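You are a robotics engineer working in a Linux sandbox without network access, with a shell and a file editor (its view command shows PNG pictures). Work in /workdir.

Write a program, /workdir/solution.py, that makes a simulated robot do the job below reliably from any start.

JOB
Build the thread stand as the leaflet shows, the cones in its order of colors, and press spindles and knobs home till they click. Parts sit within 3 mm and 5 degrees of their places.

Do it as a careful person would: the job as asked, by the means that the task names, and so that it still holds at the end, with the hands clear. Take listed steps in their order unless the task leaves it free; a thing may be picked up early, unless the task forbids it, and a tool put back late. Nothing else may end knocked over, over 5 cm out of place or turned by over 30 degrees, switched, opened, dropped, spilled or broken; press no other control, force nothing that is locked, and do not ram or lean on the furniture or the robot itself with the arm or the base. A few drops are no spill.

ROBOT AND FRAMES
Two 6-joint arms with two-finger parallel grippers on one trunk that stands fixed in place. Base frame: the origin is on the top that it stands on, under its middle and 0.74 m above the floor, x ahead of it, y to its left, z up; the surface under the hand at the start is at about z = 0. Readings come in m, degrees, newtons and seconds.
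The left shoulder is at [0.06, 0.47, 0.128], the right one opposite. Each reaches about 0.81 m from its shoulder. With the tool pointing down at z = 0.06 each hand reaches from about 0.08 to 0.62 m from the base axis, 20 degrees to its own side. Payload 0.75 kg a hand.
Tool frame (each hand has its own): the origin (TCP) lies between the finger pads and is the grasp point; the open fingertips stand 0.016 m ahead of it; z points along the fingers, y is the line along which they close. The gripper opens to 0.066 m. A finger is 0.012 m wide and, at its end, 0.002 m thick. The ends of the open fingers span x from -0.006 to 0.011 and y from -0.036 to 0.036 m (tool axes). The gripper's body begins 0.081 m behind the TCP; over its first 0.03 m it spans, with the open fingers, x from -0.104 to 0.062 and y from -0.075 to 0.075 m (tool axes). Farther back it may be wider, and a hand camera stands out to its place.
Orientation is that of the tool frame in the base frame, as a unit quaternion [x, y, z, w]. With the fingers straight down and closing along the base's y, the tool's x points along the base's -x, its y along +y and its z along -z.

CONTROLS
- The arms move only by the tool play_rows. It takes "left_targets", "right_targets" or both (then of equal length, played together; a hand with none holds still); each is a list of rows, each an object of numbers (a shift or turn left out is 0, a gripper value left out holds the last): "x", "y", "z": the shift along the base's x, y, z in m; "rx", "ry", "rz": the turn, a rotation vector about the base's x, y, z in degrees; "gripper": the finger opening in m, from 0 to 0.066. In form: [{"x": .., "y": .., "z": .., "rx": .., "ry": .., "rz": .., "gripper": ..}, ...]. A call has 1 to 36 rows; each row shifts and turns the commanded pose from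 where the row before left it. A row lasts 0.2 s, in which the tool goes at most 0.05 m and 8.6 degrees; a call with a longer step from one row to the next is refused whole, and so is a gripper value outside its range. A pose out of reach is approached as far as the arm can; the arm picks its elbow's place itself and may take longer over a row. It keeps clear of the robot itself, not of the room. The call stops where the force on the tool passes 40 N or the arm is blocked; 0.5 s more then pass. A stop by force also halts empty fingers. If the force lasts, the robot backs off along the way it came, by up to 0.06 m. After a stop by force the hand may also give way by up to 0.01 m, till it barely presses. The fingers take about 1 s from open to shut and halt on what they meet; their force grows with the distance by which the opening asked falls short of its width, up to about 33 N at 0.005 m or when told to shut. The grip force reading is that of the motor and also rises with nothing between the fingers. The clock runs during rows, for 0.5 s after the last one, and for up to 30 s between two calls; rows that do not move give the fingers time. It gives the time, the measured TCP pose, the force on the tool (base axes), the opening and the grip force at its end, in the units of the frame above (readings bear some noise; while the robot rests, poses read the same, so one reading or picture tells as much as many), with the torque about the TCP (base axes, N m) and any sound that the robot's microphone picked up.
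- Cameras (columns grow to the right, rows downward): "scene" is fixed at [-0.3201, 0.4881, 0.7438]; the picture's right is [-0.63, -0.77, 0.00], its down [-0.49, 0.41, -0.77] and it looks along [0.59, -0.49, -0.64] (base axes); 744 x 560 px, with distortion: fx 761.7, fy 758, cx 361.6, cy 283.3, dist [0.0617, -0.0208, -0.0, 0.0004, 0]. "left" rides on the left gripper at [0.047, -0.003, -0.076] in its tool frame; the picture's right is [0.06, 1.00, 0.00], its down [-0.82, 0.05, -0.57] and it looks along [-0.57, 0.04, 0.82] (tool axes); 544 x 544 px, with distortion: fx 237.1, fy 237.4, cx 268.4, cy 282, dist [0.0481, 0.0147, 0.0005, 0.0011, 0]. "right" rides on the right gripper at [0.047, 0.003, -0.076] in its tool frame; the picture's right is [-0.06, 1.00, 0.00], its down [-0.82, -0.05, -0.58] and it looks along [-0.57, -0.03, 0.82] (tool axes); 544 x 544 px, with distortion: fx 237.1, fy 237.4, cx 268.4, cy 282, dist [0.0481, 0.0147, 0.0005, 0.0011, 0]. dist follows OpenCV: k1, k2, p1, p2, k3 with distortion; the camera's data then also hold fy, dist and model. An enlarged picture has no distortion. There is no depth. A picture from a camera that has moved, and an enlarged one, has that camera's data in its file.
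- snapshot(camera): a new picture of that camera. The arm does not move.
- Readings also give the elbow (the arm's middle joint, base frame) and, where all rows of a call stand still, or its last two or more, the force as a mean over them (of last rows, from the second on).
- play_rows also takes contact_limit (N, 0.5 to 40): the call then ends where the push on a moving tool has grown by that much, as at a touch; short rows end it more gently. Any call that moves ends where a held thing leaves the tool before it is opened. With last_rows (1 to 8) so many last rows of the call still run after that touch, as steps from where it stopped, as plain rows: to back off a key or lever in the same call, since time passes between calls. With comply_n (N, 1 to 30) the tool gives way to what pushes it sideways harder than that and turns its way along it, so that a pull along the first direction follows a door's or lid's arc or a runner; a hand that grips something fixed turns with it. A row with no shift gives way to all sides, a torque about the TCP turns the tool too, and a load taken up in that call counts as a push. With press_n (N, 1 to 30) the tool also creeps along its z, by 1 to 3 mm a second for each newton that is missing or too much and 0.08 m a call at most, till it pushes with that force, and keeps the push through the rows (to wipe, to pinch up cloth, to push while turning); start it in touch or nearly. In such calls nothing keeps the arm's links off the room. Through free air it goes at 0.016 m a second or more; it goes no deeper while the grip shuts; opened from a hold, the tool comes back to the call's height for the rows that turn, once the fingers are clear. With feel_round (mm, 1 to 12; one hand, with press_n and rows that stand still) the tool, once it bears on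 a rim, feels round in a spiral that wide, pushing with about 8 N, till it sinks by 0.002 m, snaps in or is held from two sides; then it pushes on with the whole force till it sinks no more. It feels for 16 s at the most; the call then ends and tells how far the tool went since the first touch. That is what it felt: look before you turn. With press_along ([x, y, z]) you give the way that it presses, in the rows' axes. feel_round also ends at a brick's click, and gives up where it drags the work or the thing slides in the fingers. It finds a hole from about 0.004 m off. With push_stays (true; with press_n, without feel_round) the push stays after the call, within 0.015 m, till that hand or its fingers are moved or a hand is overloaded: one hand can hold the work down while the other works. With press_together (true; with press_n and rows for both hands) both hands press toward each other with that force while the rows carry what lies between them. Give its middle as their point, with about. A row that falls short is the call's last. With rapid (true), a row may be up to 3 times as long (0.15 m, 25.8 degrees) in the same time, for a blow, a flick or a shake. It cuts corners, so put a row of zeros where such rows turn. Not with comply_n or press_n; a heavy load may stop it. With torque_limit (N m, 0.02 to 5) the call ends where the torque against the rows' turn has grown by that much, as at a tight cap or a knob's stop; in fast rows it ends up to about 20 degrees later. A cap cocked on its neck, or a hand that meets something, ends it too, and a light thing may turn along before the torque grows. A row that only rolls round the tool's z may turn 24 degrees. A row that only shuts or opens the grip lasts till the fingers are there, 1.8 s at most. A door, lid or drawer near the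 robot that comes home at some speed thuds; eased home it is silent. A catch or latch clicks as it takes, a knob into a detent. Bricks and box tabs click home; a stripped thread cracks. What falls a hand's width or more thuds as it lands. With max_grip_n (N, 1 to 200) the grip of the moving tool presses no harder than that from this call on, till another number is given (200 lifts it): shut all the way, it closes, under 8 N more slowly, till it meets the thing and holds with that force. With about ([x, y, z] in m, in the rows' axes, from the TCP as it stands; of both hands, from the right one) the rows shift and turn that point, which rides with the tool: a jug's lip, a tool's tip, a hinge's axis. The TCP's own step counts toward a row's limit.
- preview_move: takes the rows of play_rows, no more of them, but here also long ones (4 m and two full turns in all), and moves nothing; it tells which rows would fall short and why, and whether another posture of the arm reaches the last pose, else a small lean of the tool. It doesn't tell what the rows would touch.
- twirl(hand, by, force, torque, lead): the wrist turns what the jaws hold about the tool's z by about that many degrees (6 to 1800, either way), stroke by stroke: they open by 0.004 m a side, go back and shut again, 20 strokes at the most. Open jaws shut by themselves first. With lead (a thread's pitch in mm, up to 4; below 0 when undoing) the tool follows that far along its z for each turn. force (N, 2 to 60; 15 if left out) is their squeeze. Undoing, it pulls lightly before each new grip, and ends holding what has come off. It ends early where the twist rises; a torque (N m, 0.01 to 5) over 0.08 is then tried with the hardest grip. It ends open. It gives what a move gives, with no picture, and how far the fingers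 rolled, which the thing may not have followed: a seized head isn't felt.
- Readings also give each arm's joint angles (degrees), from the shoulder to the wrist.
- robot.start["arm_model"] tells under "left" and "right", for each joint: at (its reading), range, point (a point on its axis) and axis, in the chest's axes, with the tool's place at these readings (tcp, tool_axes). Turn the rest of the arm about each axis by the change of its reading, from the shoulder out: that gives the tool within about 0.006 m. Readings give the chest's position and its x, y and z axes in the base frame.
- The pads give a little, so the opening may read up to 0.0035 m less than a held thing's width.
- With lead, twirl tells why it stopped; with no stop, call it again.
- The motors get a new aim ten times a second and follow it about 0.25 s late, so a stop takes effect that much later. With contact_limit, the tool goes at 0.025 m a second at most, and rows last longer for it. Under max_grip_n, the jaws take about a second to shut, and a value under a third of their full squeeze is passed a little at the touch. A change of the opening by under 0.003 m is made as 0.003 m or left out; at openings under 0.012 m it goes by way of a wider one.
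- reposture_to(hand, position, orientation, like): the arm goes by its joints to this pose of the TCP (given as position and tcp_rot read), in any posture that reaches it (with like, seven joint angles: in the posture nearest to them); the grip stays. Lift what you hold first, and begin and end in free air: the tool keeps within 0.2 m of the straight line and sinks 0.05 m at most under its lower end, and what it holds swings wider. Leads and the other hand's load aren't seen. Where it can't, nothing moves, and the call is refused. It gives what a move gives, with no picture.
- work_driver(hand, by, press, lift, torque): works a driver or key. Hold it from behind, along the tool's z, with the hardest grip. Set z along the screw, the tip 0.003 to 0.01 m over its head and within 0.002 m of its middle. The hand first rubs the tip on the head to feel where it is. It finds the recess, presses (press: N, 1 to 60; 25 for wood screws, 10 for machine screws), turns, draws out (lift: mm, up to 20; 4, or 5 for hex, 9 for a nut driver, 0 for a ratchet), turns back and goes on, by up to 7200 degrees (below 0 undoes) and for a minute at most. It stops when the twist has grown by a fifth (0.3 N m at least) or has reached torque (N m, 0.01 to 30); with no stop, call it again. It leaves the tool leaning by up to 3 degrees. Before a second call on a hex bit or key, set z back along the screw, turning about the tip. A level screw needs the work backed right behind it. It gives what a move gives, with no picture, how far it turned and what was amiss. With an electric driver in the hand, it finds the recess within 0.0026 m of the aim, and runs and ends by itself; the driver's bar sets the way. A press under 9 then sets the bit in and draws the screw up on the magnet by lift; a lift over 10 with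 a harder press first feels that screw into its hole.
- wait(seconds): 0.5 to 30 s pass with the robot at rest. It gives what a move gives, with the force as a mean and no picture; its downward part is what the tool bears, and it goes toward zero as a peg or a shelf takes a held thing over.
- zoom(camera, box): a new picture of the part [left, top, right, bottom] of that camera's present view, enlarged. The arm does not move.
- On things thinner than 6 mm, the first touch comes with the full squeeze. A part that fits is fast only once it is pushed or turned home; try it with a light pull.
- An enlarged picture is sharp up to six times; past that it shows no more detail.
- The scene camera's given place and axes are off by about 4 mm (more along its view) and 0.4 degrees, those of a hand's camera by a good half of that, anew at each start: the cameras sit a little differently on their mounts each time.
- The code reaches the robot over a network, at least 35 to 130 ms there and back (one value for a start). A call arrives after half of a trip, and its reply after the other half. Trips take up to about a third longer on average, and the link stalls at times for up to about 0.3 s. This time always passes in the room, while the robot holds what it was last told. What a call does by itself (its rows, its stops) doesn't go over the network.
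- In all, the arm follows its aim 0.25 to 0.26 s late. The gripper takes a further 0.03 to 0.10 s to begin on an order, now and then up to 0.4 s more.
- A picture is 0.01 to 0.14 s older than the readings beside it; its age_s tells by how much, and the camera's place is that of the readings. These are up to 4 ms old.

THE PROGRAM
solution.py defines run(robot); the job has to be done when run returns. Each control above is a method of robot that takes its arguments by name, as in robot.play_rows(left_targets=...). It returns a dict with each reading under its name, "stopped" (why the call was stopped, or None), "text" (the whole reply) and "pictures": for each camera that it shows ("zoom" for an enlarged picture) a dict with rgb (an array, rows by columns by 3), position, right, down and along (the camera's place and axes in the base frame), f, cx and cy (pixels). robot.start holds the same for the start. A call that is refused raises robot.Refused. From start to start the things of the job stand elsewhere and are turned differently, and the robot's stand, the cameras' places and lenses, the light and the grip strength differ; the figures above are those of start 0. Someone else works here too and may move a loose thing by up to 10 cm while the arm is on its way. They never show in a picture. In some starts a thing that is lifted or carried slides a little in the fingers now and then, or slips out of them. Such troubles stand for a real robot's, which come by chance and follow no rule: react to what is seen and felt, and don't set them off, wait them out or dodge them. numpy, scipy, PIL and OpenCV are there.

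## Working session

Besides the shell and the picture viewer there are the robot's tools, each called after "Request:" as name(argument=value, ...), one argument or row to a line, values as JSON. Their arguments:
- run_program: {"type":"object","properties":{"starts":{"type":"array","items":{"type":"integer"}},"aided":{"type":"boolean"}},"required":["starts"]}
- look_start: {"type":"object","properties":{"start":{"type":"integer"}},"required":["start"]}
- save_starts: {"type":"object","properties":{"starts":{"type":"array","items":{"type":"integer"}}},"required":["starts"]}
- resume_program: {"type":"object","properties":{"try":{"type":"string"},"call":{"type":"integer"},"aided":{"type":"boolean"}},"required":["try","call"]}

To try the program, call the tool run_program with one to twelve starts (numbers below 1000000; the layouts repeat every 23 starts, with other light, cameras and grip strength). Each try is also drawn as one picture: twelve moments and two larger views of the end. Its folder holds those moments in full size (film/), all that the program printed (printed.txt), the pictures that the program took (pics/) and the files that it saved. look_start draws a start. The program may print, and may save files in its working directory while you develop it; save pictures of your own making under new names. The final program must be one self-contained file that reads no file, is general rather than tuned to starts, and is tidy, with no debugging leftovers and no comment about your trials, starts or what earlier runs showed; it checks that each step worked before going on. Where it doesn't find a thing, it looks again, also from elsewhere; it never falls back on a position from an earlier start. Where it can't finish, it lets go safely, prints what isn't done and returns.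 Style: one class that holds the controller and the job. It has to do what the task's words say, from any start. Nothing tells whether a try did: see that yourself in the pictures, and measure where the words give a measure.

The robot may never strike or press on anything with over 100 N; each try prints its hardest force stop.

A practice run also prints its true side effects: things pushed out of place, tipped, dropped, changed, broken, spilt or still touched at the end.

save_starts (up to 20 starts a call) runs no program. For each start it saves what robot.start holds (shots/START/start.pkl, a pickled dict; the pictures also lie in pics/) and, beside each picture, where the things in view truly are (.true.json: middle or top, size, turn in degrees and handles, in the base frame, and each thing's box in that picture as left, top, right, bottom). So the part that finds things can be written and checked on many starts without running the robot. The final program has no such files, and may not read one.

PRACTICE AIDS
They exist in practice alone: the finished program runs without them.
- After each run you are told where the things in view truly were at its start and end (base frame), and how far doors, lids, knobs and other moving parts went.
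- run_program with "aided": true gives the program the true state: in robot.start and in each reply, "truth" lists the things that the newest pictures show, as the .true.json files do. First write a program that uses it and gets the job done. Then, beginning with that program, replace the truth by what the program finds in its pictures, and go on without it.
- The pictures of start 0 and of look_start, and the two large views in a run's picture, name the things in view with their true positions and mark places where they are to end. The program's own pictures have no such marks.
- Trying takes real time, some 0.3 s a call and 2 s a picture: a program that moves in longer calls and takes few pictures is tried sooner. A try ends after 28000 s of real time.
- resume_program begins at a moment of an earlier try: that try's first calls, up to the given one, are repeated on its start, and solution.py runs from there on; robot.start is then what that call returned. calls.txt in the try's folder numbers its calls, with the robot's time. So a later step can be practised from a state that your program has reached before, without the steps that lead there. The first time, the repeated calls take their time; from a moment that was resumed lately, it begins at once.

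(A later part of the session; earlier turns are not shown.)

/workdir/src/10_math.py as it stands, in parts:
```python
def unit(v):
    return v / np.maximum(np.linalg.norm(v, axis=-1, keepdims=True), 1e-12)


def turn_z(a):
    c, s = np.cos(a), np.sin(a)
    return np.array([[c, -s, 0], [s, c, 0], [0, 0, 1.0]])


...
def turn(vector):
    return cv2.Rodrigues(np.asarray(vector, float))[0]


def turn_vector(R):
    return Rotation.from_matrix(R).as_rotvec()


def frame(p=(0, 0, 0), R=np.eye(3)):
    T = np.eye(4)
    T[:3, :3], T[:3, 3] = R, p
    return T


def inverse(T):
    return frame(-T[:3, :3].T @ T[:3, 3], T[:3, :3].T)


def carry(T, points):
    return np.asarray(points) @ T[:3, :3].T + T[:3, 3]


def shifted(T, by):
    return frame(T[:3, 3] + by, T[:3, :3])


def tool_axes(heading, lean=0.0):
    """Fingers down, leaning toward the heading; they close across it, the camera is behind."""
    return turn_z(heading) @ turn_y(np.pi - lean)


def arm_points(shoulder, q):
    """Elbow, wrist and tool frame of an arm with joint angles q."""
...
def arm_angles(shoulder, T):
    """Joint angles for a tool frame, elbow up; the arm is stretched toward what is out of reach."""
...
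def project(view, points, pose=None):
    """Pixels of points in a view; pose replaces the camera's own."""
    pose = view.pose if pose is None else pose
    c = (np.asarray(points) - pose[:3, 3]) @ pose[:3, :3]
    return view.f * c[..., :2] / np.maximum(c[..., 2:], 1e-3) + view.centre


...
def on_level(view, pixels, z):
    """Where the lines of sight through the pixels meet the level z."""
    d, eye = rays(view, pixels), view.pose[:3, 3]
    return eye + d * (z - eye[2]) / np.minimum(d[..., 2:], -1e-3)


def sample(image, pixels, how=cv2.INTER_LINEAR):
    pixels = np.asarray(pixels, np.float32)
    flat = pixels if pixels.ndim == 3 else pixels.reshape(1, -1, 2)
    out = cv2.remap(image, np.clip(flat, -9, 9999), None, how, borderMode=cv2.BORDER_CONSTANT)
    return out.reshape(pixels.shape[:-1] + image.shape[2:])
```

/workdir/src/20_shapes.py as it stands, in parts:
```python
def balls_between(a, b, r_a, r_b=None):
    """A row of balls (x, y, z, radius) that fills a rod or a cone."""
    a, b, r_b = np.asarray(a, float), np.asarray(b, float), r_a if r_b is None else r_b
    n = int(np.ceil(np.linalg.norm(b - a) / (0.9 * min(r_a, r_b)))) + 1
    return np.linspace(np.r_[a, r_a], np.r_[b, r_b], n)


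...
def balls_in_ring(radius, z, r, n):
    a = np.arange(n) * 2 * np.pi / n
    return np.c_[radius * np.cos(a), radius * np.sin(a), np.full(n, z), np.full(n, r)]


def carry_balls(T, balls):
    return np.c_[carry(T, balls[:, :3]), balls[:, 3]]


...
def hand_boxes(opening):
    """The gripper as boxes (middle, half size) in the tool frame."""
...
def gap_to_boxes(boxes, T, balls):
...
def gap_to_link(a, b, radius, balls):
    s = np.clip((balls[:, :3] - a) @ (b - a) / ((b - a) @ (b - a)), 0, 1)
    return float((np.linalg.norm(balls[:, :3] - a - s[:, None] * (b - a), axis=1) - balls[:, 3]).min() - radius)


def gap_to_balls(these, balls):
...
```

```bash
cd /workdir
cat > src/30_vision.py <<'E'

def trace_edges(view, points, across, reach, sign, channel=None):
    """Seeks an edge across each projected point. sign: +1 brighter toward across, -1 darker, 0 either.

    Gives the pixels found, the unit normals and which of them count."""
    image = view.grey if channel is None else channel
    at = project(view, points)
    sight = unit(points - view.pose[:3, 3])
    along = project(view, points + 1e-4 * across[1]) - at
    normal = unit(np.c_[-along[:, 1], along[:, 0]])
    normal *= np.sign(((project(view, points + 1e-4 * across[0]) - at) * normal).sum(1) + 1e-12)[:, None]
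    steps = np.arange(-reach - 1.0, reach + 1.01, 0.5)
    spots = at[:, None] + normal[:, None] * steps[:, None]
    sideways = np.c_[-normal[:, 1], normal[:, 0]][:, None]
    profile = sum(sample(image, spots + k * sideways, cv2.INTER_CUBIC) for k in (-1, 0, 1)) / 3
    slope = profile[:, 2:] - profile[:, :-2]
    sign = np.broadcast_to(sign, len(at))[:, None]
    slope = np.where(sign == 0, np.abs(slope), slope * sign)
    row, k = np.arange(len(at)), np.clip(slope.argmax(1), 1, slope.shape[1] - 2)
    a, b, c = slope[row, k - 1], slope[row, k], slope[row, k + 1]
    found = at + normal * (steps[k + 1] + 0.5 * np.clip(0.5 * (a - c) / np.minimum(a - 2 * b + c, -1e-6), -1, 1))[:, None]
    size = np.array(image.shape[::-1])
    shown = (at > 3).all(1) & (at < size - 4).all(1) & (sight @ view.pose[:3, 2] > 0.2) & (sample(view.free, at, cv2.INTER_NEAREST) > 0)
    strong = (found > 2).all(1) & (found < size - 3).all(1) & (b > 3) & (b >= a) & (b >= c)
    return Record(pixels=found, normal=normal, shown=shown, good=shown & strong)


def line_model(a, b, n, toward):
    """Points along a straight edge, with the way across it and the way along it."""
    a, b = np.asarray(a, float), np.asarray(b, float)
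    return np.stack([np.linspace(a, b, n), np.tile(toward, (n, 1)), np.tile(unit(b - a), (n, 1))])


def ring_model(middle, radius, n):
    a = np.arange(n) * 2 * np.pi / n
    out = np.c_[np.cos(a), np.sin(a), np.zeros(n)]
    return np.stack([middle + radius * out, out, np.cross(UP, out)])


def place_model(T, model):
    return np.stack([carry(T, model[0]), model[1] @ T[:3, :3].T, model[2] @ T[:3, :3].T])


def base_model(holes=range(6)):
    """The base's edges; each is brighter on the side that its way across points to."""
    lines = [line_model((-.158, .036, 0), (.158, .036, 0), 60, (0, -1, 0)),
             line_model((-.158, -.048, 0), (.158, -.048, 0), 60, (0, 1, 0)),
             line_model((-.168, -.038, 0), (-.168, .026, 0), 18, (1, 0, 0)),
             line_model((.168, -.038, 0), (.168, .026, 0), 18, (-1, 0, 0)),
             line_model((-.118, -.03, .0003), (.118, -.03, .0003), 60, (0, 1, 0)),
             line_model((-.118, -.045, .0003), (.118, -.045, .0003), 30, (0, -1, 0)),
             line_model((-.12, -.043, .0003), (-.12, -.032, .0003), 6, (-1, 0, 0)),
             line_model((.12, -.043, .0003), (.12, -.032, .0003), 6, (1, 0, 0))]
    return np.concatenate(lines + [ring_model((HOLE_X[k], 0, 0), HOLE_RADIUS, 24) for k in holes], 1)


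def fit_edges(views, model_at, x, spread, reaches, least=12):
    """Fits the parameters x of an edge model; spread is how far each is expected to be off.

    model_at(x, view) gives the placed model and its signs; reaches are search widths in m."""
    x0 = x = np.asarray(x, float)
    spread = np.broadcast_to(spread, x.shape)
    for reach in reaches:
        seen = []
        for view in views:
            model, sign = model_at(x, view)
            scale = view.f / np.median(np.abs((model[0] - view.pose[:3, 3]) @ view.pose[:3, 2]))
            seen.append((view, trace_edges(view, model[0], model[1:], max(1.5, reach * scale), sign), max(0.3, reach * scale / 6)))
        if sum(e.good.sum() for _, e, _ in seen) < least:
            return Record(x=x, share=0.0, count=0, root=None)

        def misses(x):
            return [((project(v, model_at(x, v)[0][0][e.good]) - e.pixels[e.good]) * e.normal[e.good]).sum(1) for v, e, _ in seen]

        noise = np.concatenate([np.full(e.good.sum(), s) for _, e, s in seen])
        for _ in range(3):
            miss = np.concatenate(misses(x))
            J = np.stack([(np.concatenate(misses(x + 1e-3 * d)) - miss) / 1e-3 for d in np.diag(spread)], 1)
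            step = np.zeros(len(x))
            for _ in range(6):
                weight = 1 / (noise ** 2 + (miss + J @ step) ** 2)
                H = J.T @ (J * weight[:, None]) / 4 + np.eye(len(x))
                step = -np.linalg.solve(H, J.T @ (weight * miss) / 4 + (x - x0) / spread)
            x = x + step * spread
            if np.abs(J @ step).max() < 0.5:
                break
    count = int((np.abs(np.concatenate(misses(x))) < np.maximum(0.7, 2 * noise)).sum())
    return Record(x=x, share=count / sum(e.shown.sum() for _, e, _ in seen), count=count, cover=np.linalg.inv(H) * np.outer(spread, spread))


def top_view(view, z, corner, size, step, image=None):
    """The picture as seen from straight above, for things at the level z: rows are x, columns y."""
    x, y = (corner[k] + step * np.arange(int(size[k] / step)) for k in (0, 1))
    points = np.stack(np.broadcast_arrays(x[:, None], y[None, :], z), -1)
    pixels = project(view, points)
    ahead = unit(points - view.pose[:3, 3]) @ view.pose[:3, 2] > 0.3
    return sample(view.grey if image is None else image, pixels), (sample(view.free, pixels, cv2.INTER_NEAREST) > 0) & ahead


def level_pose(x, z):
    return frame((x[0], x[1], z), turn_z(x[2]))


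def dark_spots(view):
    """Pixels of small round dark spots on a light ground."""
    size = int(0.03 * view.f / max(view.pose[2, 3], 0.1)) | 1
    ground = cv2.morphologyEx(view.grey, cv2.MORPH_CLOSE, cv2.getStructuringElement(cv2.MORPH_RECT, (size, size)))
    mask = (view.grey < 0.68 * ground) & (ground > 0.65 * np.percentile(view.grey, 97)) & (view.free > 0)
    _, _, stats, middles = cv2.connectedComponentsWithStats(mask.astype(np.uint8))
    area = stats[:, 4] * (np.linalg.norm(on_level(view, middles, BASE_TOP) - view.pose[:3, 3], axis=1) / view.f) ** 2
    return middles[(stats[:, 4] > 8) & (stats[:, 4] > 0.55 * stats[:, 2] * stats[:, 3]) & (area > 2e-5) & (area < 4e-4)]


def fit_loose_base(view, T):
    """The base's pose with all six freedoms, starting from T."""
    model = base_model()
    fit = fit_edges([view], lambda x, _: (place_model(T @ frame(x[:3], turn(x[3:])), model), 1), np.zeros(6),
                    (0.02, 0.02, 0.02, 0.1, 0.1, 0.1), (0.006, 0.004, 0.002, 0.001, 0.0005, 0.0005), 60)
    fit.pose = T @ frame(fit.x[:3], turn(fit.x[3:]))
    return fit


def spot_base(view, near=None):
    """Finds the empty base by its row of holes, in a view whose pose may be some degrees off."""
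    pixels = dark_spots(view)
    spots = on_level(view, pixels, BASE_TOP)
    guesses = []
    for i, j in zip(*np.nonzero(np.abs(np.linalg.norm(spots[:, None] - spots, axis=2) / 0.121 - 1) < 0.25)):
        for k in range(4):
            step = (spots[j] - spots[i]) / (HOLE_X[k + 2] - HOLE_X[k])
            holes = spots[i] + (HOLE_X - HOLE_X[k])[:, None] * step
            T = frame(holes.mean(0), turn_z(np.arctan2(step[1], step[0])))
            if near is not None and (T[:3, 0] @ near[:3, 0] < 0.95 or np.linalg.norm(T[:3, 3] - near[:3, 3]) > 0.06):
                continue
            gaps = np.linalg.norm(holes[:, None] - spots, axis=2)
            hit = gaps.min(1) < 0.016
            strip, beside = (sample(view.grey, project(view, carry(T, [(x, y, 0) for x in np.linspace(-0.1, 0.1, 15)]))) for y in (-0.0375, 0.018))
            dark = ((strip < 0.6 * beside) & (strip > 0)).mean()
            if hit.sum() >= 4 and dark > 0.3:
                guesses.append((hit.sum() + 2 * dark, T, hit, pixels[gaps.argmin(1)[hit]]))
    best, tried = None, set()
    for _, T, hit, matched in sorted(guesses, key=lambda g: -g[0]):
        key = hit.tobytes() + matched.tobytes()
        if key in tried or len(tried) == 5:
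            continue
        tried.add(key)
        holes, eye = np.c_[HOLE_X, np.zeros((6, 2))][hit], view.pose[:3, 3]

        def moved(x):
            swing = frame(eye, turn(x[:3])) @ frame(-eye)
            return swing @ shifted(T, x[3:6]) @ frame(R=turn_z(x[6]))

        x = least_squares(lambda x: np.r_[(project(view, carry(moved(x), holes)) - matched).ravel() / 0.5,
                                         x / (0.04, 0.04, 0.04, 0.1, 0.1, 0.004, 0.1)], np.zeros(7), x_scale=0.01).x
        fit = fit_loose_base(view, moved(x))
        if fit.share > 0.6 and fit.count > 130 and (best is None or fit.count > best.count):
            best = fit
            if fit.share > 0.8:
                break
    return best

E
cat > src/50_class.py <<'E'

class Trouble(Exception):
    """A step that did not work out."""


class ThreadStand:
    """The controller of both arms and the job."""

    def __init__(self, robot):
        self.robot, self.state = robot, robot.start
        self.lens = {name: picture for name, picture in robot.start["pictures"].items()}
        self.arm = {hand: self.new_arm(hand) for hand in HANDS}
        self.base = None
        self.parts = []
        self.fixtures = {"trunk": np.r_[balls_between((0, 0, 0.03), (0, 0, 0.06), 0.055), balls_between((0, 0, 0.095), (-0.154, 0, 0.563), 0.025)]}
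        for hand, arm in self.arm.items():
            foot = arm.shoulder * (1, 1, 0)
            self.fixtures[hand] = np.r_[balls_between(foot + 0.03 * UP, foot + 0.13 * UP, 0.07), carry_balls(frame(foot), balls_in_ring(0.09, 0.005, 0.015, 30))]
        self.sounds = []

    # ---- Arms

    def new_arm(self, hand):
        picture = self.lens[hand]
        arm = Record(shoulder=np.add(self.state["arm_model"][hand]["point"][1], self.state["chest position"]).round(3),
                     zero=np.zeros(6), lead=np.zeros(6), held=None, opening=OPEN)
        arm.told_mount = arm.mount = inverse(self.reading(hand)) @ self.camera_frame(picture)
        return arm

    @staticmethod
    def camera_frame(picture):
        u, _, vt = np.linalg.svd(np.stack([picture["right"], picture["down"], picture["along"]], 1))
        return frame(picture["position"], u @ vt)

    def reading(self, hand):
        return frame(self.state[hand + "_position"], Rotation.from_quat(self.state[hand + "_tcp_rot"]).as_matrix())

    def joints(self, hand):
        """The true joint angles: those read, plus each joint's calibrated zero."""
        arm = self.arm[hand]
        return arm_angles(arm.shoulder, self.reading(hand)) + arm.zero

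    def tool(self, hand, q=None):
        return arm_points(self.arm[hand].shoulder, self.joints(hand) if q is None else q)[2]

    def solve(self, hand, T):
        """Joint angles for a tool frame, or None beyond the arm's reach."""
        q = arm_angles(self.arm[hand].shoulder, T)
        return q if (q > JOINT_LOW).all() and (q < JOINT_HIGH).all() else None

    def play(self, hand, rows, **options):
        try:
            self.state = self.robot.play_rows(**{hand + "_targets": rows}, **options)
        except self.robot.Refused as refusal:
            raise Trouble(f"a move was refused ({refusal})")
        self.heard(self.state)
        return self.state["stopped"]

    def heard(self, reply):
        self.sounds += [str(value) for key, value in reply.items() if "sound" in key or "heard" in key]

    def drive(self, hand, path, rest=0, opening=None, pressing=False, **options):
        """Runs through joint angles, one row each, leading each moving joint by its friction."""
        arm = self.arm[hand]
        q = self.joints(hand)
        aim = q + arm.lead
        lead, before, rows = arm.lead.copy(), q, []
        T = self.tool(hand, aim - arm.zero)
        for after in path:
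            lead = np.where(np.abs(after - before) > np.radians(0.02), FRICTION * np.sign(after - before), lead)
            aim, before = after + lead, after
            last, T = T, self.tool(hand, aim - arm.zero)
            step = np.r_[T[:3, 3] - last[:3, 3], np.degrees(turn_vector(T[:3, :3] @ last[:3, :3].T))]
            n = int(np.ceil(max(np.linalg.norm(step[:3]) / 0.049, np.linalg.norm(step[3:]) / 8.4, 1e-6)))
            rows += [dict(zip(("x", "y", "z", "rx", "ry", "rz"), map(float, step / n)))] * n
        if opening is not None:
            rows[0], arm.opening = dict(rows[0], gripper=float(opening)), opening
        rows += [{}] * rest
        stopped = None
        while rows and not stopped:
            stopped, rows = self.play(hand, rows[:36], **options), rows[36:]
        if stopped:
            arm.lead = np.zeros(6)
        else:
            arm.lead = aim - self.joints(hand)
            if not pressing:
                arm.lead = np.clip(arm.lead, -1.2 * FRICTION, 1.2 * FRICTION)
        return stopped

    def glide(self, hand, goal, speed=0.05, **options):
        """Moves the tool along a straight line to a frame."""
        T = self.tool(hand)
        shift, swing = goal[:3, 3] - T[:3, 3], turn_vector(goal[:3, :3] @ T[:3, :3].T)
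        n = int(np.ceil(max(np.linalg.norm(shift), 0.25 * np.linalg.norm(swing), 1e-6) / (0.2 * speed)))
        path = [arm_angles(self.arm[hand].shoulder, frame(T[:3, 3] + s * shift, turn(s * swing) @ T[:3, :3])) for s in np.arange(1, n + 1) / n]
        return self.drive(hand, path, **options)

    def settle(self, hand, goal, point=(0, 0, 0), within=0.0006, tries=6):
        """Nudges the tool till a point of it lies where the goal frame puts it, judged across the table."""
        for _ in range(tries):
            miss = carry(goal, point) - carry(self.tool(hand), point)
            if np.linalg.norm(miss * (1, 1, 0.5)) < within:
                break
            T = self.tool(hand)
            askew = np.linalg.norm(turn_vector(goal[:3, :3] @ T[:3, :3].T)) > 0.008
            self.glide(hand, goal if askew else shifted(T, miss), speed=0.04)
        return np.linalg.norm((carry(goal, point) - carry(self.tool(hand), point))[:2])

    def grip(self, hand, opening, **options):
        self.arm[hand].opening = opening
        self.play(hand, [{"gripper": float(opening)}], **options)
        return self.state[hand + "_grip_width"]

    # ---- Keeping clear

    def obstacles(self, hand, without=()):
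        balls = [b for name, b in self.fixtures.items() if name not in without]
        balls += [carry_balls(p.pose, BALLS[p.kind]) for p in self.parts
                  if p.pose is not None and p.hand is None and not any(p is w for w in without)]
        if self.base is not None and "base" not in without:
            balls.append(carry_balls(self.base, BALLS["base"]))
        other = HANDS[hand == "left"]
        elbow, wrist, T = arm_points(self.arm[other].shoulder, self.joints(other))
        balls += [balls_between(self.arm[other].shoulder, elbow, 0.06), balls_between(elbow, wrist, 0.06),
                  balls_between(wrist, T[:3, 3], 0.06), [[*carry(T, (0, 0, -0.1)), 0.13]]]
        return np.concatenate(balls)

    def gap(self, hand, q, balls, boxes, load=None):
        """The least distance of the arm, its hand and its load from the balls and the table."""
        shoulder = self.arm[hand].shoulder
        elbow, wrist, T = arm_points(shoulder, q)
        middle, half = boxes
        gaps = [gap_to_boxes(boxes, T, balls), (carry(T, middle)[:, 2] - half @ np.abs(T[2, :3])).min() + 0.006]
        far = balls[np.linalg.norm(balls[:, :3] - shoulder, axis=1) > 0.17]
        gaps += [gap_to_link(shoulder, elbow, 0.035, far), gap_to_link(elbow, wrist, 0.032, far)]
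        if load is not None:
            load = carry_balls(T, load)
            gaps += [gap_to_balls(load, balls), (load[:, 2] - load[:, 3]).min()]
        return min(gaps)

    def load(self, hand):
        part = self.arm[hand].held
        return None if part is None else carry_balls(part.in_hand, BALLS[part.kind])

    def width(self, hand):
        return min(self.state[hand + "_grip_width"], OPEN)

    def route(self, hand, goal, opening=None, margin=0.02):
        """Joint angles of a clear way to the goal's joint angles, or None."""
        arm, start = self.arm[hand], self.joints(hand)
        balls, load = self.obstacles(hand), self.load(hand)
        boxes = hand_boxes(max(self.width(hand), opening or 0))
        ends = [(self.tool(hand, q)[:3, 3], self.gap(hand, q, balls, boxes, load)) for q in (start, goal)]

        def raised(q, z, inward):
            T = self.tool(hand, q)
            T[:2, 3] += inward * unit((arm.shoulder - T[:3, 3])[:2])
            T[2, 3] = max(T[2, 3], z)
            return np.clip(arm_angles(arm.shoulder, T), JOINT_LOW, JOINT_HIGH)

        def clear(a, b):
            for s in np.random.default_rng(0).permutation(np.linspace(0, 1, int(np.abs(b - a) @ (0.6, 0.6, 0.5, 0.25, 0.25, 0.12) / 0.012) + 2)):
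                q = a + s * (b - a)
                p = self.tool(hand, q)[:3, 3]
                need = min([margin] + [g - 0.002 + 0.1 * np.linalg.norm(p - end) for end, g in ends])
                if self.gap(hand, q, balls, boxes, load) < need:
                    return False
            return True

        if clear(start, goal):
            return [goal]
        low = min(end[2] for end, _ in ends)
        for inward in (0.0, 0.06, -0.06, 0.12):
            for z in np.arange(low + 0.04, 0.43, 0.03):
                a, b = raised(start, z, inward), raised(goal, z, inward)
                if clear(a, b) and clear(start, a) and clear(b, goal):
                    return [a, b, goal]
        rng = np.random.default_rng(1)
        trees = ([[start]], [[goal]])
        for n in range(400):
            mine, theirs = trees[n % 2], trees[1 - n % 2]
            branch = mine[rng.integers(len(mine))]
            T = self.tool(hand, branch[-1] + rng.normal(0, (0, 0, 0, 0.1, 0.1, 0.5)))
            q = self.solve(hand, shifted(T, rng.normal((0, 0, 0.03), 0.05)))
            if q is not None and clear(branch[-1], q):
                mine.append(branch + [q])
                other = min(theirs, key=lambda b: np.abs(b[-1] - q) @ (0.6, 0.6, 0.5, 0.25, 0.25, 0.12))
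                if clear(q, other[-1]):
                    way = mine[-1] + other[::-1]
                    return (way[::-1] if n % 2 else way)[1:]
        return None

    def travel(self, hand, goal, opening=None, rest=1):
        """Goes to a tool frame by a clear way."""
        q = self.solve(hand, goal)
        way = None if q is None else self.route(hand, q, opening)
        if way is None:
            raise Trouble(f"no clear way for the {hand} hand")
        speed, path, before = 0.026 if self.arm[hand].held else 0.04, [], self.joints(hand)
        for after in way:
            frames = [self.tool(hand, before + s * (after - before)) for s in np.linspace(0, 1, 5)]
            rows = sum(max(np.linalg.norm(a[:3, 3] - b[:3, 3]) / speed, np.linalg.norm(turn_vector(a[:3, :3] @ b[:3, :3].T)) / 0.125)
                       for a, b in zip(frames, frames[1:]))
            if rows > 0.02:
                n = int(np.ceil(rows)) + 2
                shares = np.cumsum(np.minimum(np.minimum(np.arange(n), np.arange(n)[::-1]) + 1, 3))
                path += [before + s * (after - before) for s in shares / shares[-1]]
                before = after
        stopped = self.drive(hand, path or [q], rest=rest, opening=opening)
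        if stopped or np.linalg.norm(self.tool(hand)[:3, 3] - goal[:3, 3]) > 0.015:
            raise Trouble(f"the {hand} hand did not get there ({stopped})")

    def park(self, hand):
        goal = frame((0.26, SIDE[hand] * 0.53, 0.27), tool_axes(SIDE[hand] * 0.2))
        if np.linalg.norm(self.tool(hand)[:3, 3] - goal[:3, 3]) > 0.03:
            self.travel(hand, goal, rest=0)

    # ---- Cameras

    def look(self, camera, points=None, border=0.1):
        """A picture free of distortion, enlarged to the points if any are given."""
        lens = self.lens[camera]
        size = np.array(lens["rgb"].shape[1::-1], float)
        box = np.r_[0, 0, size]
        if points is not None:
            pose = self.camera_frame(lens) if camera == "scene" else self.tool(camera) @ self.arm[camera].mount
            c = carry(inverse(pose), points)
            n = c[:, :2] / np.maximum(c[:, 2:], 0.3 * np.linalg.norm(c, axis=1, keepdims=True))
            r2 = (n ** 2).sum(1, keepdims=True)
            k1, k2 = lens.get("dist", (0, 0))[:2]
            pixels = np.clip(n * (1 + k1 * r2 + k2 * r2 ** 2) * lens["f"] + (lens["cx"], lens["cy"]), 0, size)
            half = size * np.clip((np.ptp(pixels, axis=0) / size).max() * (1 + 2 * border), 1 / 6, 1) / 2
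            middle = np.clip((pixels.min(0) + pixels.max(0)) / 2, half, size - half)
            box = np.clip(np.r_[middle - half, middle + half], 0, np.r_[size, size])
        picture = self.robot.zoom(camera=camera, box=[round(float(b), 1) for b in box])["pictures"]["zoom"]
        return self.make_view(camera, picture)

    def make_view(self, camera, picture):
        rgb = np.ascontiguousarray(picture["rgb"])
        view = Record(camera=camera, rgb=rgb, grey=rgb.astype(np.float32).mean(2), f=picture["f"], centre=np.array([picture["cx"], picture["cy"]]),
                      pose=self.camera_frame(picture), free=np.ones(rgb.shape[:2], np.uint8))
        if camera in HANDS:
            arm = self.arm[camera]
            view.read_joints = arm_angles(arm.shoulder, view.pose @ inverse(arm.told_mount))
            view.tool = self.tool(camera, view.read_joints + arm.zero)
            view.pose = view.tool @ arm.mount
            w = self.width(camera) / 2
            for s in (-1, 1):
                corners = [(x, s * (w + y), z) for z, xs, ys in ((0.018, (-0.007, 0.011), (-0.001, 0.004)), (-0.03, (-0.025, 0.027), (0.001, 0.03)),
                                                                 (-0.045, (-0.03, 0.03), (0.002, 0.03)), (-0.072, (-0.022, 0.022), (0.003, 0.03)))
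                           for x in xs for y in ys]
                outline = np.clip(project(view, carry(view.tool, corners)), -3e4, 3e4).astype(np.int32)
                cv2.fillConvexPoly(view.free, cv2.convexHull(outline), 0)
        return view

    # ---- Calibration

    def find_base(self):
        """The base's rough pose, from high above or from the scene camera."""
        for hand, x, y, heading in (("left", 0.22, 0.1, 0.0), ("right", 0.22, -0.1, 0.0), ("left", 0.12, 0.12, -0.3),
                                    ("right", 0.3, -0.13, 0.3), ("left", 0.3, 0.16, -0.3), ("right", 0.12, -0.14, 0.3)):
            self.park(HANDS[hand == "left"])
            self.travel(hand, frame((x, y, 0.29), tool_axes(heading)))
            for camera in (hand, "scene"):
                fit = spot_base(self.look(camera))
                if fit:
                    return level_pose((*fit.pose[:2, 3], np.arctan2(fit.pose[1, 0], fit.pose[0, 0])), BASE_TOP)
        raise Trouble("the base was not found")

    def calibration_frames(self, hand):
        """Tool frames that show the base with the wrist set in many ways."""
        shoulder, side = self.arm[hand].shoulder, SIDE[hand]
        for heading, lean, tip, height, aside in ((0, 0, 0, 0.22, 0.04), (75, 0, 0, 0.22, 0.03), (-60, 0, 0, 0.22, 0.05), (0, 0, 0, 0.3, 0.1),
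                                                  (-30, 25, 0, 0.22, 0.0), (-70, 35, 0, 0.22, -0.04), (-120, 0, 0, 0.22, 0.05), (-60, 10, 25, 0.22, 0.0),
                                                  (-60, 10, -25, 0.22, 0.0), (20, -15, 0, 0.22, 0.03), (-90, 15, 0, 0.27, 0.0), (-10, 30, 0, 0.24, 0.08)):
            R = turn_z(side * np.radians(heading)) @ turn(np.radians([tip, 0, 0])) @ tool_axes(0, np.radians(lean))
            sight = R @ unit(np.array([-0.2, 0, 1.0]))
            target = self.base[:3, 3] + (0, side * aside, 0)
            T = frame(target + sight * (height - BASE_TOP) / sight[2] + 0.03 * R[:, 0] * (-1, -1, 0), R)
            T[0, 3] = np.clip(T[0, 3], 0.08, 0.36)
            for _ in range(8):
                if self.solve(hand, T) is not None:
                    yield T
                    break
                T = shifted(T, 0.015 * unit((shoulder - T[:3, 3]) * (1, 1, 0)))

    def calibrate(self):
        """Finds each joint's zero and each camera's seat from many views of the base."""
        shots = []
        corners = [(x, y, 0) for x in (-0.18, 0.18) for y in (-0.06, 0.05)]
        for hand in HANDS:
            self.park(HANDS[hand == "left"])
            for T in self.calibration_frames(hand):
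                try:
                    self.travel(hand, T, rest=2)
                except Trouble:
                    continue
                view = self.look(hand, carry(self.base, corners))
                fit = spot_base(view)
                if fit:
                    shots.append(Record(hand=hand, q=view.read_joints, base=inverse(view.pose) @ fit.pose,
                                        root=np.linalg.cholesky(np.linalg.inv(fit.cover + np.diag(np.square([2e-4] * 3 + [8e-4] * 3)))).T))
                    self.fit_arms(shots)
        self.shots = shots
        if min(sum(s.hand == hand for s in shots) for hand in HANDS) < 4:
            raise Trouble("too few views of the base to calibrate the arms")

    def fit_arms(self, shots):
        spread = np.tile([0.015, 0.008, 0.008, 0.025, 0.025, 0.025, 0.0025, 0.0025, 0.0025, 0.004, 0.004, 0.004], 2)
        first = {hand: 12 * k for k, hand in enumerate(HANDS)}

        def mount(x, hand):
            return self.arm[hand].told_mount @ frame(x[first[hand] + 6:][:3], turn(x[first[hand] + 9:][:3]))

        def misses(x):
            mounts, base, out = {hand: mount(x, hand) for hand in HANDS}, inverse(level_pose(x[24:], BASE_TOP)), [x[:24] / spread]
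            for s in shots:
                D = base @ self.tool(s.hand, s.q + x[first[s.hand]:][:6]) @ mounts[s.hand] @ s.base
                out.append(s.root @ np.r_[D[:3, 3], cv2.Rodrigues(D[:3, :3])[0].ravel()])
            return np.concatenate(out)

        x = np.r_[getattr(self, "zeros", np.zeros(24)), self.base[:2, 3], np.arctan2(self.base[1, 0], self.base[0, 0])]
        fit = least_squares(misses, x, x_scale=0.01, loss="soft_l1", f_scale=2.5, max_nfev=25)
        self.zeros, self.base = fit.x[:24], level_pose(fit.x[24:], BASE_TOP)
        self.misses = fit.fun[24:].reshape(-1, 6)
        for hand, arm in self.arm.items():
            arm.zero, arm.mount = fit.x[first[hand]:][:6], mount(fit.x, hand)

E
cat > build.sh <<'E'
#!/bin/bash
cd /workdir
if [ -n "$1" ]; then cat $(ls src/*.py | grep -v 99_) "$@" > solution.py; else cat src/*.py > solution.py; fi
python3 -m py_compile solution.py && wc -l solution.py
E
chmod +x build.sh
cat > exp/t1.py <<'E'

import pickle, time
def run(robot):
    np.set_printoptions(precision=2,suppress=True,linewidth=200)
    s=ThreadStand(robot)
    s.base=s.find_base(); print(s.base[:3,3]*1e3, s.state['t'])
    s.calibrate()
    print('t',s.state['t'],'base',carry(s.base,(0,-.006,0))*1e3,np.degrees(np.arctan2(s.base[1,0],s.base[0,0])))
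    for h in HANDS: print(h,sum(x.hand==h for x in s.shots),np.degrees(s.arm[h].zero),(inverse(s.arm[h].told_mount)@s.arm[h].mount)[:3,3]*1e3)
    print('rms',np.sqrt((s.misses**2).mean(0)),'max',abs(s.misses).max())
    pickle.dump((s.shots,s.arm,s.base),open('cal.pkl','wb'))
E
./build.sh exp/t1.py
```

```text
695 solution.py
```

Request:
run_program(
  starts=[2,5],
)

```text
start 2: the program ran to its end; ended at 101 s after 53 calls; force stops 0; side effects: none; picture: runs/010_start2/film.png
truly, at the start (base frame, m): thread stand base middle [0.296, -0.018, 0.011], turned -89.0 degrees; felt pad middle [0.382, -0.292, 0.005], turned 57.0 degrees; embroidery cone middle [0.507, -0.227, 0.035], turned 78.0 degrees; felt pad middle [0.082, -0.218, 0.005], turned 67.0 degrees; embroidery cone middle [0.123, 0.105, 0.035], turned -98.0 degrees; felt pad middle [0.198, -0.353, 0.005], turned 115.0 degrees; embroidery cone middle [0.387, 0.191, 0.035], turned 109.0 degrees; felt pad middle [0.27, -0.433, 0.005], turned -153.0 degrees; embroidery cone middle [0.396, 0.303, 0.035], turned 81.0 degrees; thread guide bar middle [0.466, -0.022, 0.017], turned -92.0 degrees; guide post middle [0.319, 0.344, 0.091], turned -116.0 degrees; guide post middle [0.279, 0.263, 0.091], turned -116.0 degrees; spindle middle [0.279, 0.363, 0.053], turned -116.0 degrees; spindle middle [0.259, 0.323, 0.053], turned -116.0 degrees; spindle middle [0.239, 0.283, 0.053], turned -116.0 degrees; spindle middle [0.299, 0.303, 0.053], turned -116.0 degrees
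truly, at the end (base frame, m): thread stand base middle [0.296, -0.018, 0.011], turned -89.0 degrees; felt pad middle [0.382, -0.292, 0.005], turned 57.0 degrees; embroidery cone middle [0.507, -0.227, 0.035], turned 78.0 degrees; felt pad middle [0.082, -0.218, 0.005], turned 67.0 degrees; embroidery cone middle [0.123, 0.105, 0.035], turned -98.0 degrees; felt pad middle [0.198, -0.353, 0.005], turned 115.0 degrees; embroidery cone middle [0.387, 0.191, 0.035], turned 109.0 degrees; felt pad middle [0.27, -0.433, 0.005], turned -153.0 degrees; embroidery cone middle [0.396, 0.303, 0.035], turned 81.0 degrees; thread guide bar middle [0.466, -0.022, 0.017], turned -92.0 degrees; guide post middle [0.319, 0.344, 0.091], turned -116.0 degrees; guide post middle [0.279, 0.263, 0.091], turned -116.0 degrees; spindle middle [0.279, 0.363, 0.053], turned -116.0 degrees; spindle middle [0.259, 0.323, 0.053], turned -116.0 degrees; spindle middle [0.239, 0.283, 0.053], turned -116.0 degrees; spindle middle [0.299, 0.303, 0.053], turned -116.0 degrees
[305.38 -23.01  21.  ] 7.0
t 101.1 base [293.75 -18.27  21.  ] -88.96559221434825
left 12 [ 0.93  0.    0.06 -2.3   1.27 -0.91] [-3.79 -1.58  1.19]
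right 12 [-0.53 -0.1   0.2   1.07  1.23  0.9 ] [0.56 0.6  3.99]
rms [0.77 0.81 0.73 0.83 0.42 0.49] max 1.8943311334454789

start 5: the program ran to its end; ended at 100 s after 52 calls; force stops 0; side effects: none; picture: runs/010_start5/film.png
truly, at the start (base frame, m): thread stand base middle [0.131, 0.048, 0.011], turned 81.0 degrees; felt pad middle [0.476, -0.26, 0.005], turned 148.0 degrees; embroidery cone middle [0.331, -0.104, 0.035], turned -105.0 degrees; felt pad middle [0.457, -0.121, 0.005], turned 127.0 degrees; embroidery cone middle [0.357, 0.12, 0.035], turned 33.0 degrees; felt pad middle [0.33, -0.02, 0.005], turned 99.0 degrees; embroidery cone middle [0.313, 0.217, 0.035], turned -75.0 degrees; felt pad middle [0.29, -0.324, 0.005], turned 25.0 degrees; embroidery cone middle [0.305, -0.211, 0.035], turned -7.0 degrees; thread guide bar middle [0.475, 0.029, 0.017], turned -92.0 degrees; guide post middle [0.281, 0.31, 0.091], turned -68.0 degrees; spindle middle [0.206, 0.377, 0.053], turned -68.0 degrees; spindle middle [0.223, 0.335, 0.053], turned -68.0 degrees; spindle middle [0.24, 0.294, 0.053], turned -68.0 degrees; spindle middle [0.264, 0.352, 0.053], turned -68.0 degrees; post knob middle [0.392, -0.229, 0.01], turned -3.0 degrees
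truly, at the end (base frame, m): thread stand base middle [0.131, 0.048, 0.011], turned 81.0 degrees; felt pad middle [0.476, -0.26, 0.005], turned 148.0 degrees; embroidery cone middle [0.331, -0.104, 0.035], turned -105.0 degrees; felt pad middle [0.457, -0.121, 0.005], turned 127.0 degrees; embroidery cone middle [0.357, 0.12, 0.035], turned 33.0 degrees; felt pad middle [0.33, -0.02, 0.005], turned 99.0 degrees; embroidery cone middle [0.313, 0.217, 0.035], turned -75.0 degrees; felt pad middle [0.29, -0.324, 0.005], turned 25.0 degrees; embroidery cone middle [0.305, -0.211, 0.035], turned -7.0 degrees; thread guide bar middle [0.475, 0.029, 0.017], turned -92.0 degrees; guide post middle [0.247, 0.394, 0.091], turned -68.0 degrees; guide post middle [0.281, 0.31, 0.091], turned -68.0 degrees; spindle middle [0.206, 0.377, 0.053], turned -68.0 degrees; spindle middle [0.223, 0.335, 0.053], turned -68.0 degrees; spindle middle [0.24, 0.294, 0.053], turned -68.0 degrees; spindle middle [0.264, 0.352, 0.053], turned -68.0 degrees
[134.55  56.99  21.  ] 5.4
t 99.5 base [134.74  45.49  21.  ] 81.20279252084534
left 11 [ 0.26  0.08 -0.18 -1.58 -1.44  0.63] [ 3.51 -0.88  1.35]
right 12 [-0.2   0.34  0.49 -0.94 -0.85 -1.64] [-0.95 -0.39  1.04]
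rms [1.06 0.84 1.03 2.16 1.06 0.81] max 4.88790224635
```

Request:
run_program(
  starts=[6,18,22,43],
)

```text
start 6: the program ran to its end; ended at 102 s after 52 calls; force stops 0; side effects: none; picture: runs/011_start6/film.png
truly, at the start (base frame, m): thread stand base middle [0.249, 0.077, 0.011], turned 101.0 degrees; felt pad middle [0.501, -0.204, 0.005], turned -115.0 degrees; embroidery cone middle [0.271, -0.345, 0.035], turned 35.0 degrees; felt pad middle [0.36, -0.181, 0.005], turned -172.0 degrees; embroidery cone middle [0.366, 0.324, 0.035], turned 143.0 degrees; felt pad middle [0.102, -0.211, 0.005], turned 19.0 degrees; embroidery cone middle [0.18, -0.229, 0.035], turned 100.0 degrees; embroidery cone middle [0.36, 0.184, 0.035], turned 2.0 degrees; thread guide bar middle [0.415, 0.05, 0.017], turned -90.0 degrees; guide post middle [0.114, 0.306, 0.091], turned -89.0 degrees; guide post middle [0.115, 0.216, 0.091], turned -89.0 degrees; spindle middle [0.07, 0.305, 0.053], turned -89.0 degrees; spindle middle [0.07, 0.26, 0.053], turned -89.0 degrees; spindle middle [0.071, 0.215, 0.053], turned -89.0 degrees; spindle middle [0.114, 0.261, 0.053], turned -89.0 degrees; post knob middle [0.353, -0.125, 0.01], turned 111.0 degrees
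truly, at the end (base frame, m): thread stand base middle [0.249, 0.077, 0.011], turned 101.0 degrees; felt pad middle [0.501, -0.204, 0.005], turned -115.0 degrees; embroidery cone middle [0.271, -0.345, 0.035], turned 35.0 degrees; felt pad middle [0.36, -0.181, 0.005], turned -172.0 degrees; embroidery cone middle [0.366, 0.324, 0.035], turned 143.0 degrees; felt pad middle [0.102, -0.211, 0.005], turned 19.0 degrees; embroidery cone middle [0.18, -0.229, 0.035], turned 100.0 degrees; embroidery cone middle [0.36, 0.184, 0.035], turned 2.0 degrees; thread guide bar middle [0.415, 0.05, 0.017], turned -90.0 degrees; guide post middle [0.114, 0.306, 0.091], turned -89.0 degrees; guide post middle [0.115, 0.216, 0.091], turned -89.0 degrees; spindle middle [0.07, 0.305, 0.053], turned -89.0 degrees; spindle middle [0.07, 0.26, 0.053], turned -89.0 degrees; spindle middle [0.071, 0.215, 0.053], turned -89.0 degrees; spindle middle [0.114, 0.261, 0.053], turned -89.0 degrees; post knob middle [0.353, -0.125, 0.01], turned 111.0 degrees
[251.72  75.17  21.  ] 6.8
t 101.9 base [250.93  77.06  21.  ] 101.25993576202885
left 12 [ 1.07 -0.44  0.28 -2.39 -0.15 -1.72] [ 0.94 -2.11  4.66]
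right 12 [-0.35  0.22 -0.28  1.04  0.09 -0.26] [-0.49  1.08 -1.18]
rms [1.05 0.83 1.02 1.4  0.69 0.61] max 2.658904825880592

start 18: the program ran to its end; ended at 101 s after 52 calls; force stops 0; side effects: none; picture: runs/011_start18/film.png
truly, at the start (base frame, m): thread stand base middle [0.224, -0.05, 0.011], turned -90.0 degrees; felt pad middle [0.195, -0.418, 0.005], turned 65.0 degrees; embroidery cone middle [0.035, 0.125, 0.035], turned 122.0 degrees; felt pad middle [0.199, -0.264, 0.005], turned -16.0 degrees; embroidery cone middle [0.411, 0.137, 0.035], turned -62.0 degrees; felt pad middle [0.393, -0.44, 0.005], turned -98.0 degrees; embroidery cone middle [0.047, -0.112, 0.035], turned 5.0 degrees; felt pad middle [0.336, -0.344, 0.005], turned 90.0 degrees; embroidery cone middle [0.306, -0.131, 0.035], turned 177.0 degrees; thread guide bar middle [0.408, -0.098, 0.017], turned -94.0 degrees; guide post middle [0.233, 0.334, 0.091], turned -101.0 degrees; guide post middle [0.216, 0.245, 0.091], turned -101.0 degrees; spindle middle [0.19, 0.342, 0.053], turned -101.0 degrees; spindle middle [0.181, 0.298, 0.053], turned -101.0 degrees; spindle middle [0.173, 0.254, 0.053], turned -101.0 degrees; spindle middle [0.225, 0.29, 0.053], turned -101.0 degrees
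truly, at the end (base frame, m): thread stand base middle [0.224, -0.05, 0.011], turned -90.0 degrees; felt pad middle [0.195, -0.418, 0.005], turned 65.0 degrees; felt pad middle [0.199, -0.264, 0.005], turned -16.0 degrees; embroidery cone middle [0.411, 0.137, 0.035], turned -62.0 degrees; felt pad middle [0.393, -0.44, 0.005], turned -98.0 degrees; embroidery cone middle [0.047, -0.112, 0.035], turned 5.0 degrees; felt pad middle [0.336, -0.344, 0.005], turned 90.0 degrees; embroidery cone middle [0.306, -0.131, 0.035], turned 177.0 degrees; thread guide bar middle [0.408, -0.098, 0.017], turned -94.0 degrees; guide post middle [0.233, 0.334, 0.091], turned -101.0 degrees; guide post middle [0.216, 0.245, 0.091], turned -101.0 degrees; spindle middle [0.19, 0.342, 0.053], turned -101.0 degrees; spindle middle [0.181, 0.298, 0.053], turned -101.0 degrees; spindle middle [0.173, 0.254, 0.053], turned -101.0 degrees; spindle middle [0.225, 0.29, 0.053], turned -101.0 degrees; post knob middle [0.261, -0.26, 0.01], turned -139.0 degrees
[226.07 -52.82  21.  ] 5.4
t 101.0 base [226.94 -48.99  21.  ] -89.71257633506788
left 12 [ 1.15 -0.07 -0.02 -1.56  0.56 -2.49] [ 1.21 -0.38  2.9 ]
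right 12 [-0.23 -0.53  0.58  1.15 -1.87 -1.2 ] [-0.46 -0.68 -2.23]
rms [0.8  1.4  1.41 2.6  1.28 0.94] max 4.7027333098829915

start 22: the program ran to its end; ended at 103 s after 52 calls; force stops 0; side effects: none; picture: runs/011_start22/film.png
truly, at the start (base frame, m): thread stand base middle [0.196, 0.039, 0.011], turned 117.0 degrees; felt pad middle [0.286, -0.424, 0.005], turned 7.0 degrees; embroidery cone middle [0.379, 0.067, 0.035], turned 136.0 degrees; felt pad middle [0.129, -0.297, 0.005], turned 38.0 degrees; embroidery cone middle [0.406, 0.279, 0.035], turned 120.0 degrees; felt pad middle [0.297, -0.34, 0.005], turned -60.0 degrees; embroidery cone middle [0.094, -0.174, 0.035], turned 75.0 degrees; felt pad middle [0.426, -0.211, 0.005], turned -119.0 degrees; embroidery cone middle [0.122, 0.309, 0.035], turned -76.0 degrees; thread guide bar middle [0.454, 0.001, 0.017], turned -88.0 degrees; guide post middle [0.299, 0.354, 0.091], turned -73.0 degrees; guide post middle [0.326, 0.268, 0.091], turned -73.0 degrees; spindle middle [0.257, 0.34, 0.053], turned -73.0 degrees; spindle middle [0.27, 0.297, 0.053], turned -73.0 degrees; spindle middle [0.284, 0.254, 0.053], turned -73.0 degrees; spindle middle [0.312, 0.311, 0.053], turned -73.0 degrees
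truly, at the end (base frame, m): thread stand base middle [0.196, 0.039, 0.011], turned 117.0 degrees; felt pad middle [0.286, -0.424, 0.005], turned 7.0 degrees; embroidery cone middle [0.379, 0.067, 0.035], turned 136.0 degrees; felt pad middle [0.129, -0.297, 0.005], turned 38.0 degrees; embroidery cone middle [0.406, 0.279, 0.035], turned 120.0 degrees; felt pad middle [0.297, -0.34, 0.005], turned -60.0 degrees; embroidery cone middle [0.094, -0.174, 0.035], turned 75.0 degrees; felt pad middle [0.426, -0.211, 0.005], turned -119.0 degrees; embroidery cone middle [0.122, 0.309, 0.035], turned -76.0 degrees; thread guide bar middle [0.454, 0.001, 0.017], turned -88.0 degrees; guide post middle [0.299, 0.354, 0.091], turned -73.0 degrees; guide post middle [0.326, 0.268, 0.091], turned -73.0 degrees; spindle middle [0.257, 0.34, 0.053], turned -73.0 degrees; spindle middle [0.27, 0.297, 0.053], turned -73.0 degrees; spindle middle [0.284, 0.254, 0.053], turned -73.0 degrees; spindle middle [0.312, 0.311, 0.053], turned -73.0 degrees
[179.73  36.79  21.  ] 4.7
t 102.5 base [197.14  40.49  21.  ] 117.23544150799674
left 12 [-0.09  0.25  0.21  1.54 -0.19 -1.7 ] [-2.67 -0.83 -1.13]
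right 12 [ 0.49 -0.06 -0.59 -0.1  -1.3   0.11] [-1.11  0.62  5.68]
rms [0.95 0.98 1.19 1.73 1.07 0.74] max 3.689208010764635

start 43: the program ran to its end; ended at 104 s after 52 calls; force stops 0; side effects: none; picture: runs/011_start43/film.png
truly, at the start (base frame, m): thread stand base middle [0.143, 0.034, 0.011], turned -85.0 degrees; felt pad middle [0.363, -0.32, 0.005], turned 82.0 degrees; embroidery cone middle [0.28, -0.055, 0.035], turned -143.0 degrees; felt pad middle [0.064, -0.322, 0.005], turned 175.0 degrees; embroidery cone middle [0.261, 0.106, 0.035], turned -113.0 degrees; felt pad middle [0.254, -0.174, 0.005], turned -172.0 degrees; embroidery cone middle [0.364, -0.126, 0.035], turned -123.0 degrees; felt pad middle [0.272, -0.332, 0.005], turned 115.0 degrees; embroidery cone middle [0.338, 0.133, 0.035], turned 179.0 degrees; thread guide bar middle [0.434, -0.076, 0.017], turned -91.0 degrees; guide post middle [0.302, 0.334, 0.091], turned -104.0 degrees; guide post middle [0.281, 0.247, 0.091], turned -104.0 degrees; spindle middle [0.259, 0.345, 0.053], turned -104.0 degrees; spindle middle [0.249, 0.301, 0.053], turned -104.0 degrees; spindle middle [0.238, 0.257, 0.053], turned -104.0 degrees; spindle middle [0.291, 0.291, 0.053], turned -104.0 degrees
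truly, at the end (base frame, m): thread stand base middle [0.143, 0.034, 0.011], turned -85.0 degrees; felt pad middle [0.363, -0.32, 0.005], turned 82.0 degrees; embroidery cone middle [0.28, -0.055, 0.035], turned -143.0 degrees; felt pad middle [0.064, -0.322, 0.005], turned 175.0 degrees; embroidery cone middle [0.261, 0.106, 0.035], turned -113.0 degrees; felt pad middle [0.254, -0.174, 0.005], turned -172.0 degrees; embroidery cone middle [0.364, -0.126, 0.035], turned -123.0 degrees; felt pad middle [0.272, -0.332, 0.005], turned 115.0 degrees; embroidery cone middle [0.338, 0.133, 0.035], turned 179.0 degrees; thread guide bar middle [0.434, -0.076, 0.017], turned -91.0 degrees; guide post middle [0.302, 0.334, 0.091], turned -104.0 degrees; guide post middle [0.281, 0.247, 0.091], turned -104.0 degrees; spindle middle [0.259, 0.345, 0.053], turned -104.0 degrees; spindle middle [0.249, 0.301, 0.053], turned -104.0 degrees; spindle middle [0.238, 0.257, 0.053], turned -104.0 degrees; spindle middle [0.291, 0.291, 0.053], turned -104.0 degrees
[167.53  26.29  21.  ] 5.5
t 103.4 base [140.16  32.3   21.  ] -84.86292772730421
left 12 [ 1.08 -0.24  0.24 -2.63  1.22  1.8 ] [ 1.38  0.5  -4.33]
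right 12 [ 0.33 -0.15 -0.02 -0.47  0.77  1.29] [ 0.3  -1.13  3.85]
rms [0.92 0.88 1.05 2.16 1.06 0.9 ] max 4.060889245599612
```

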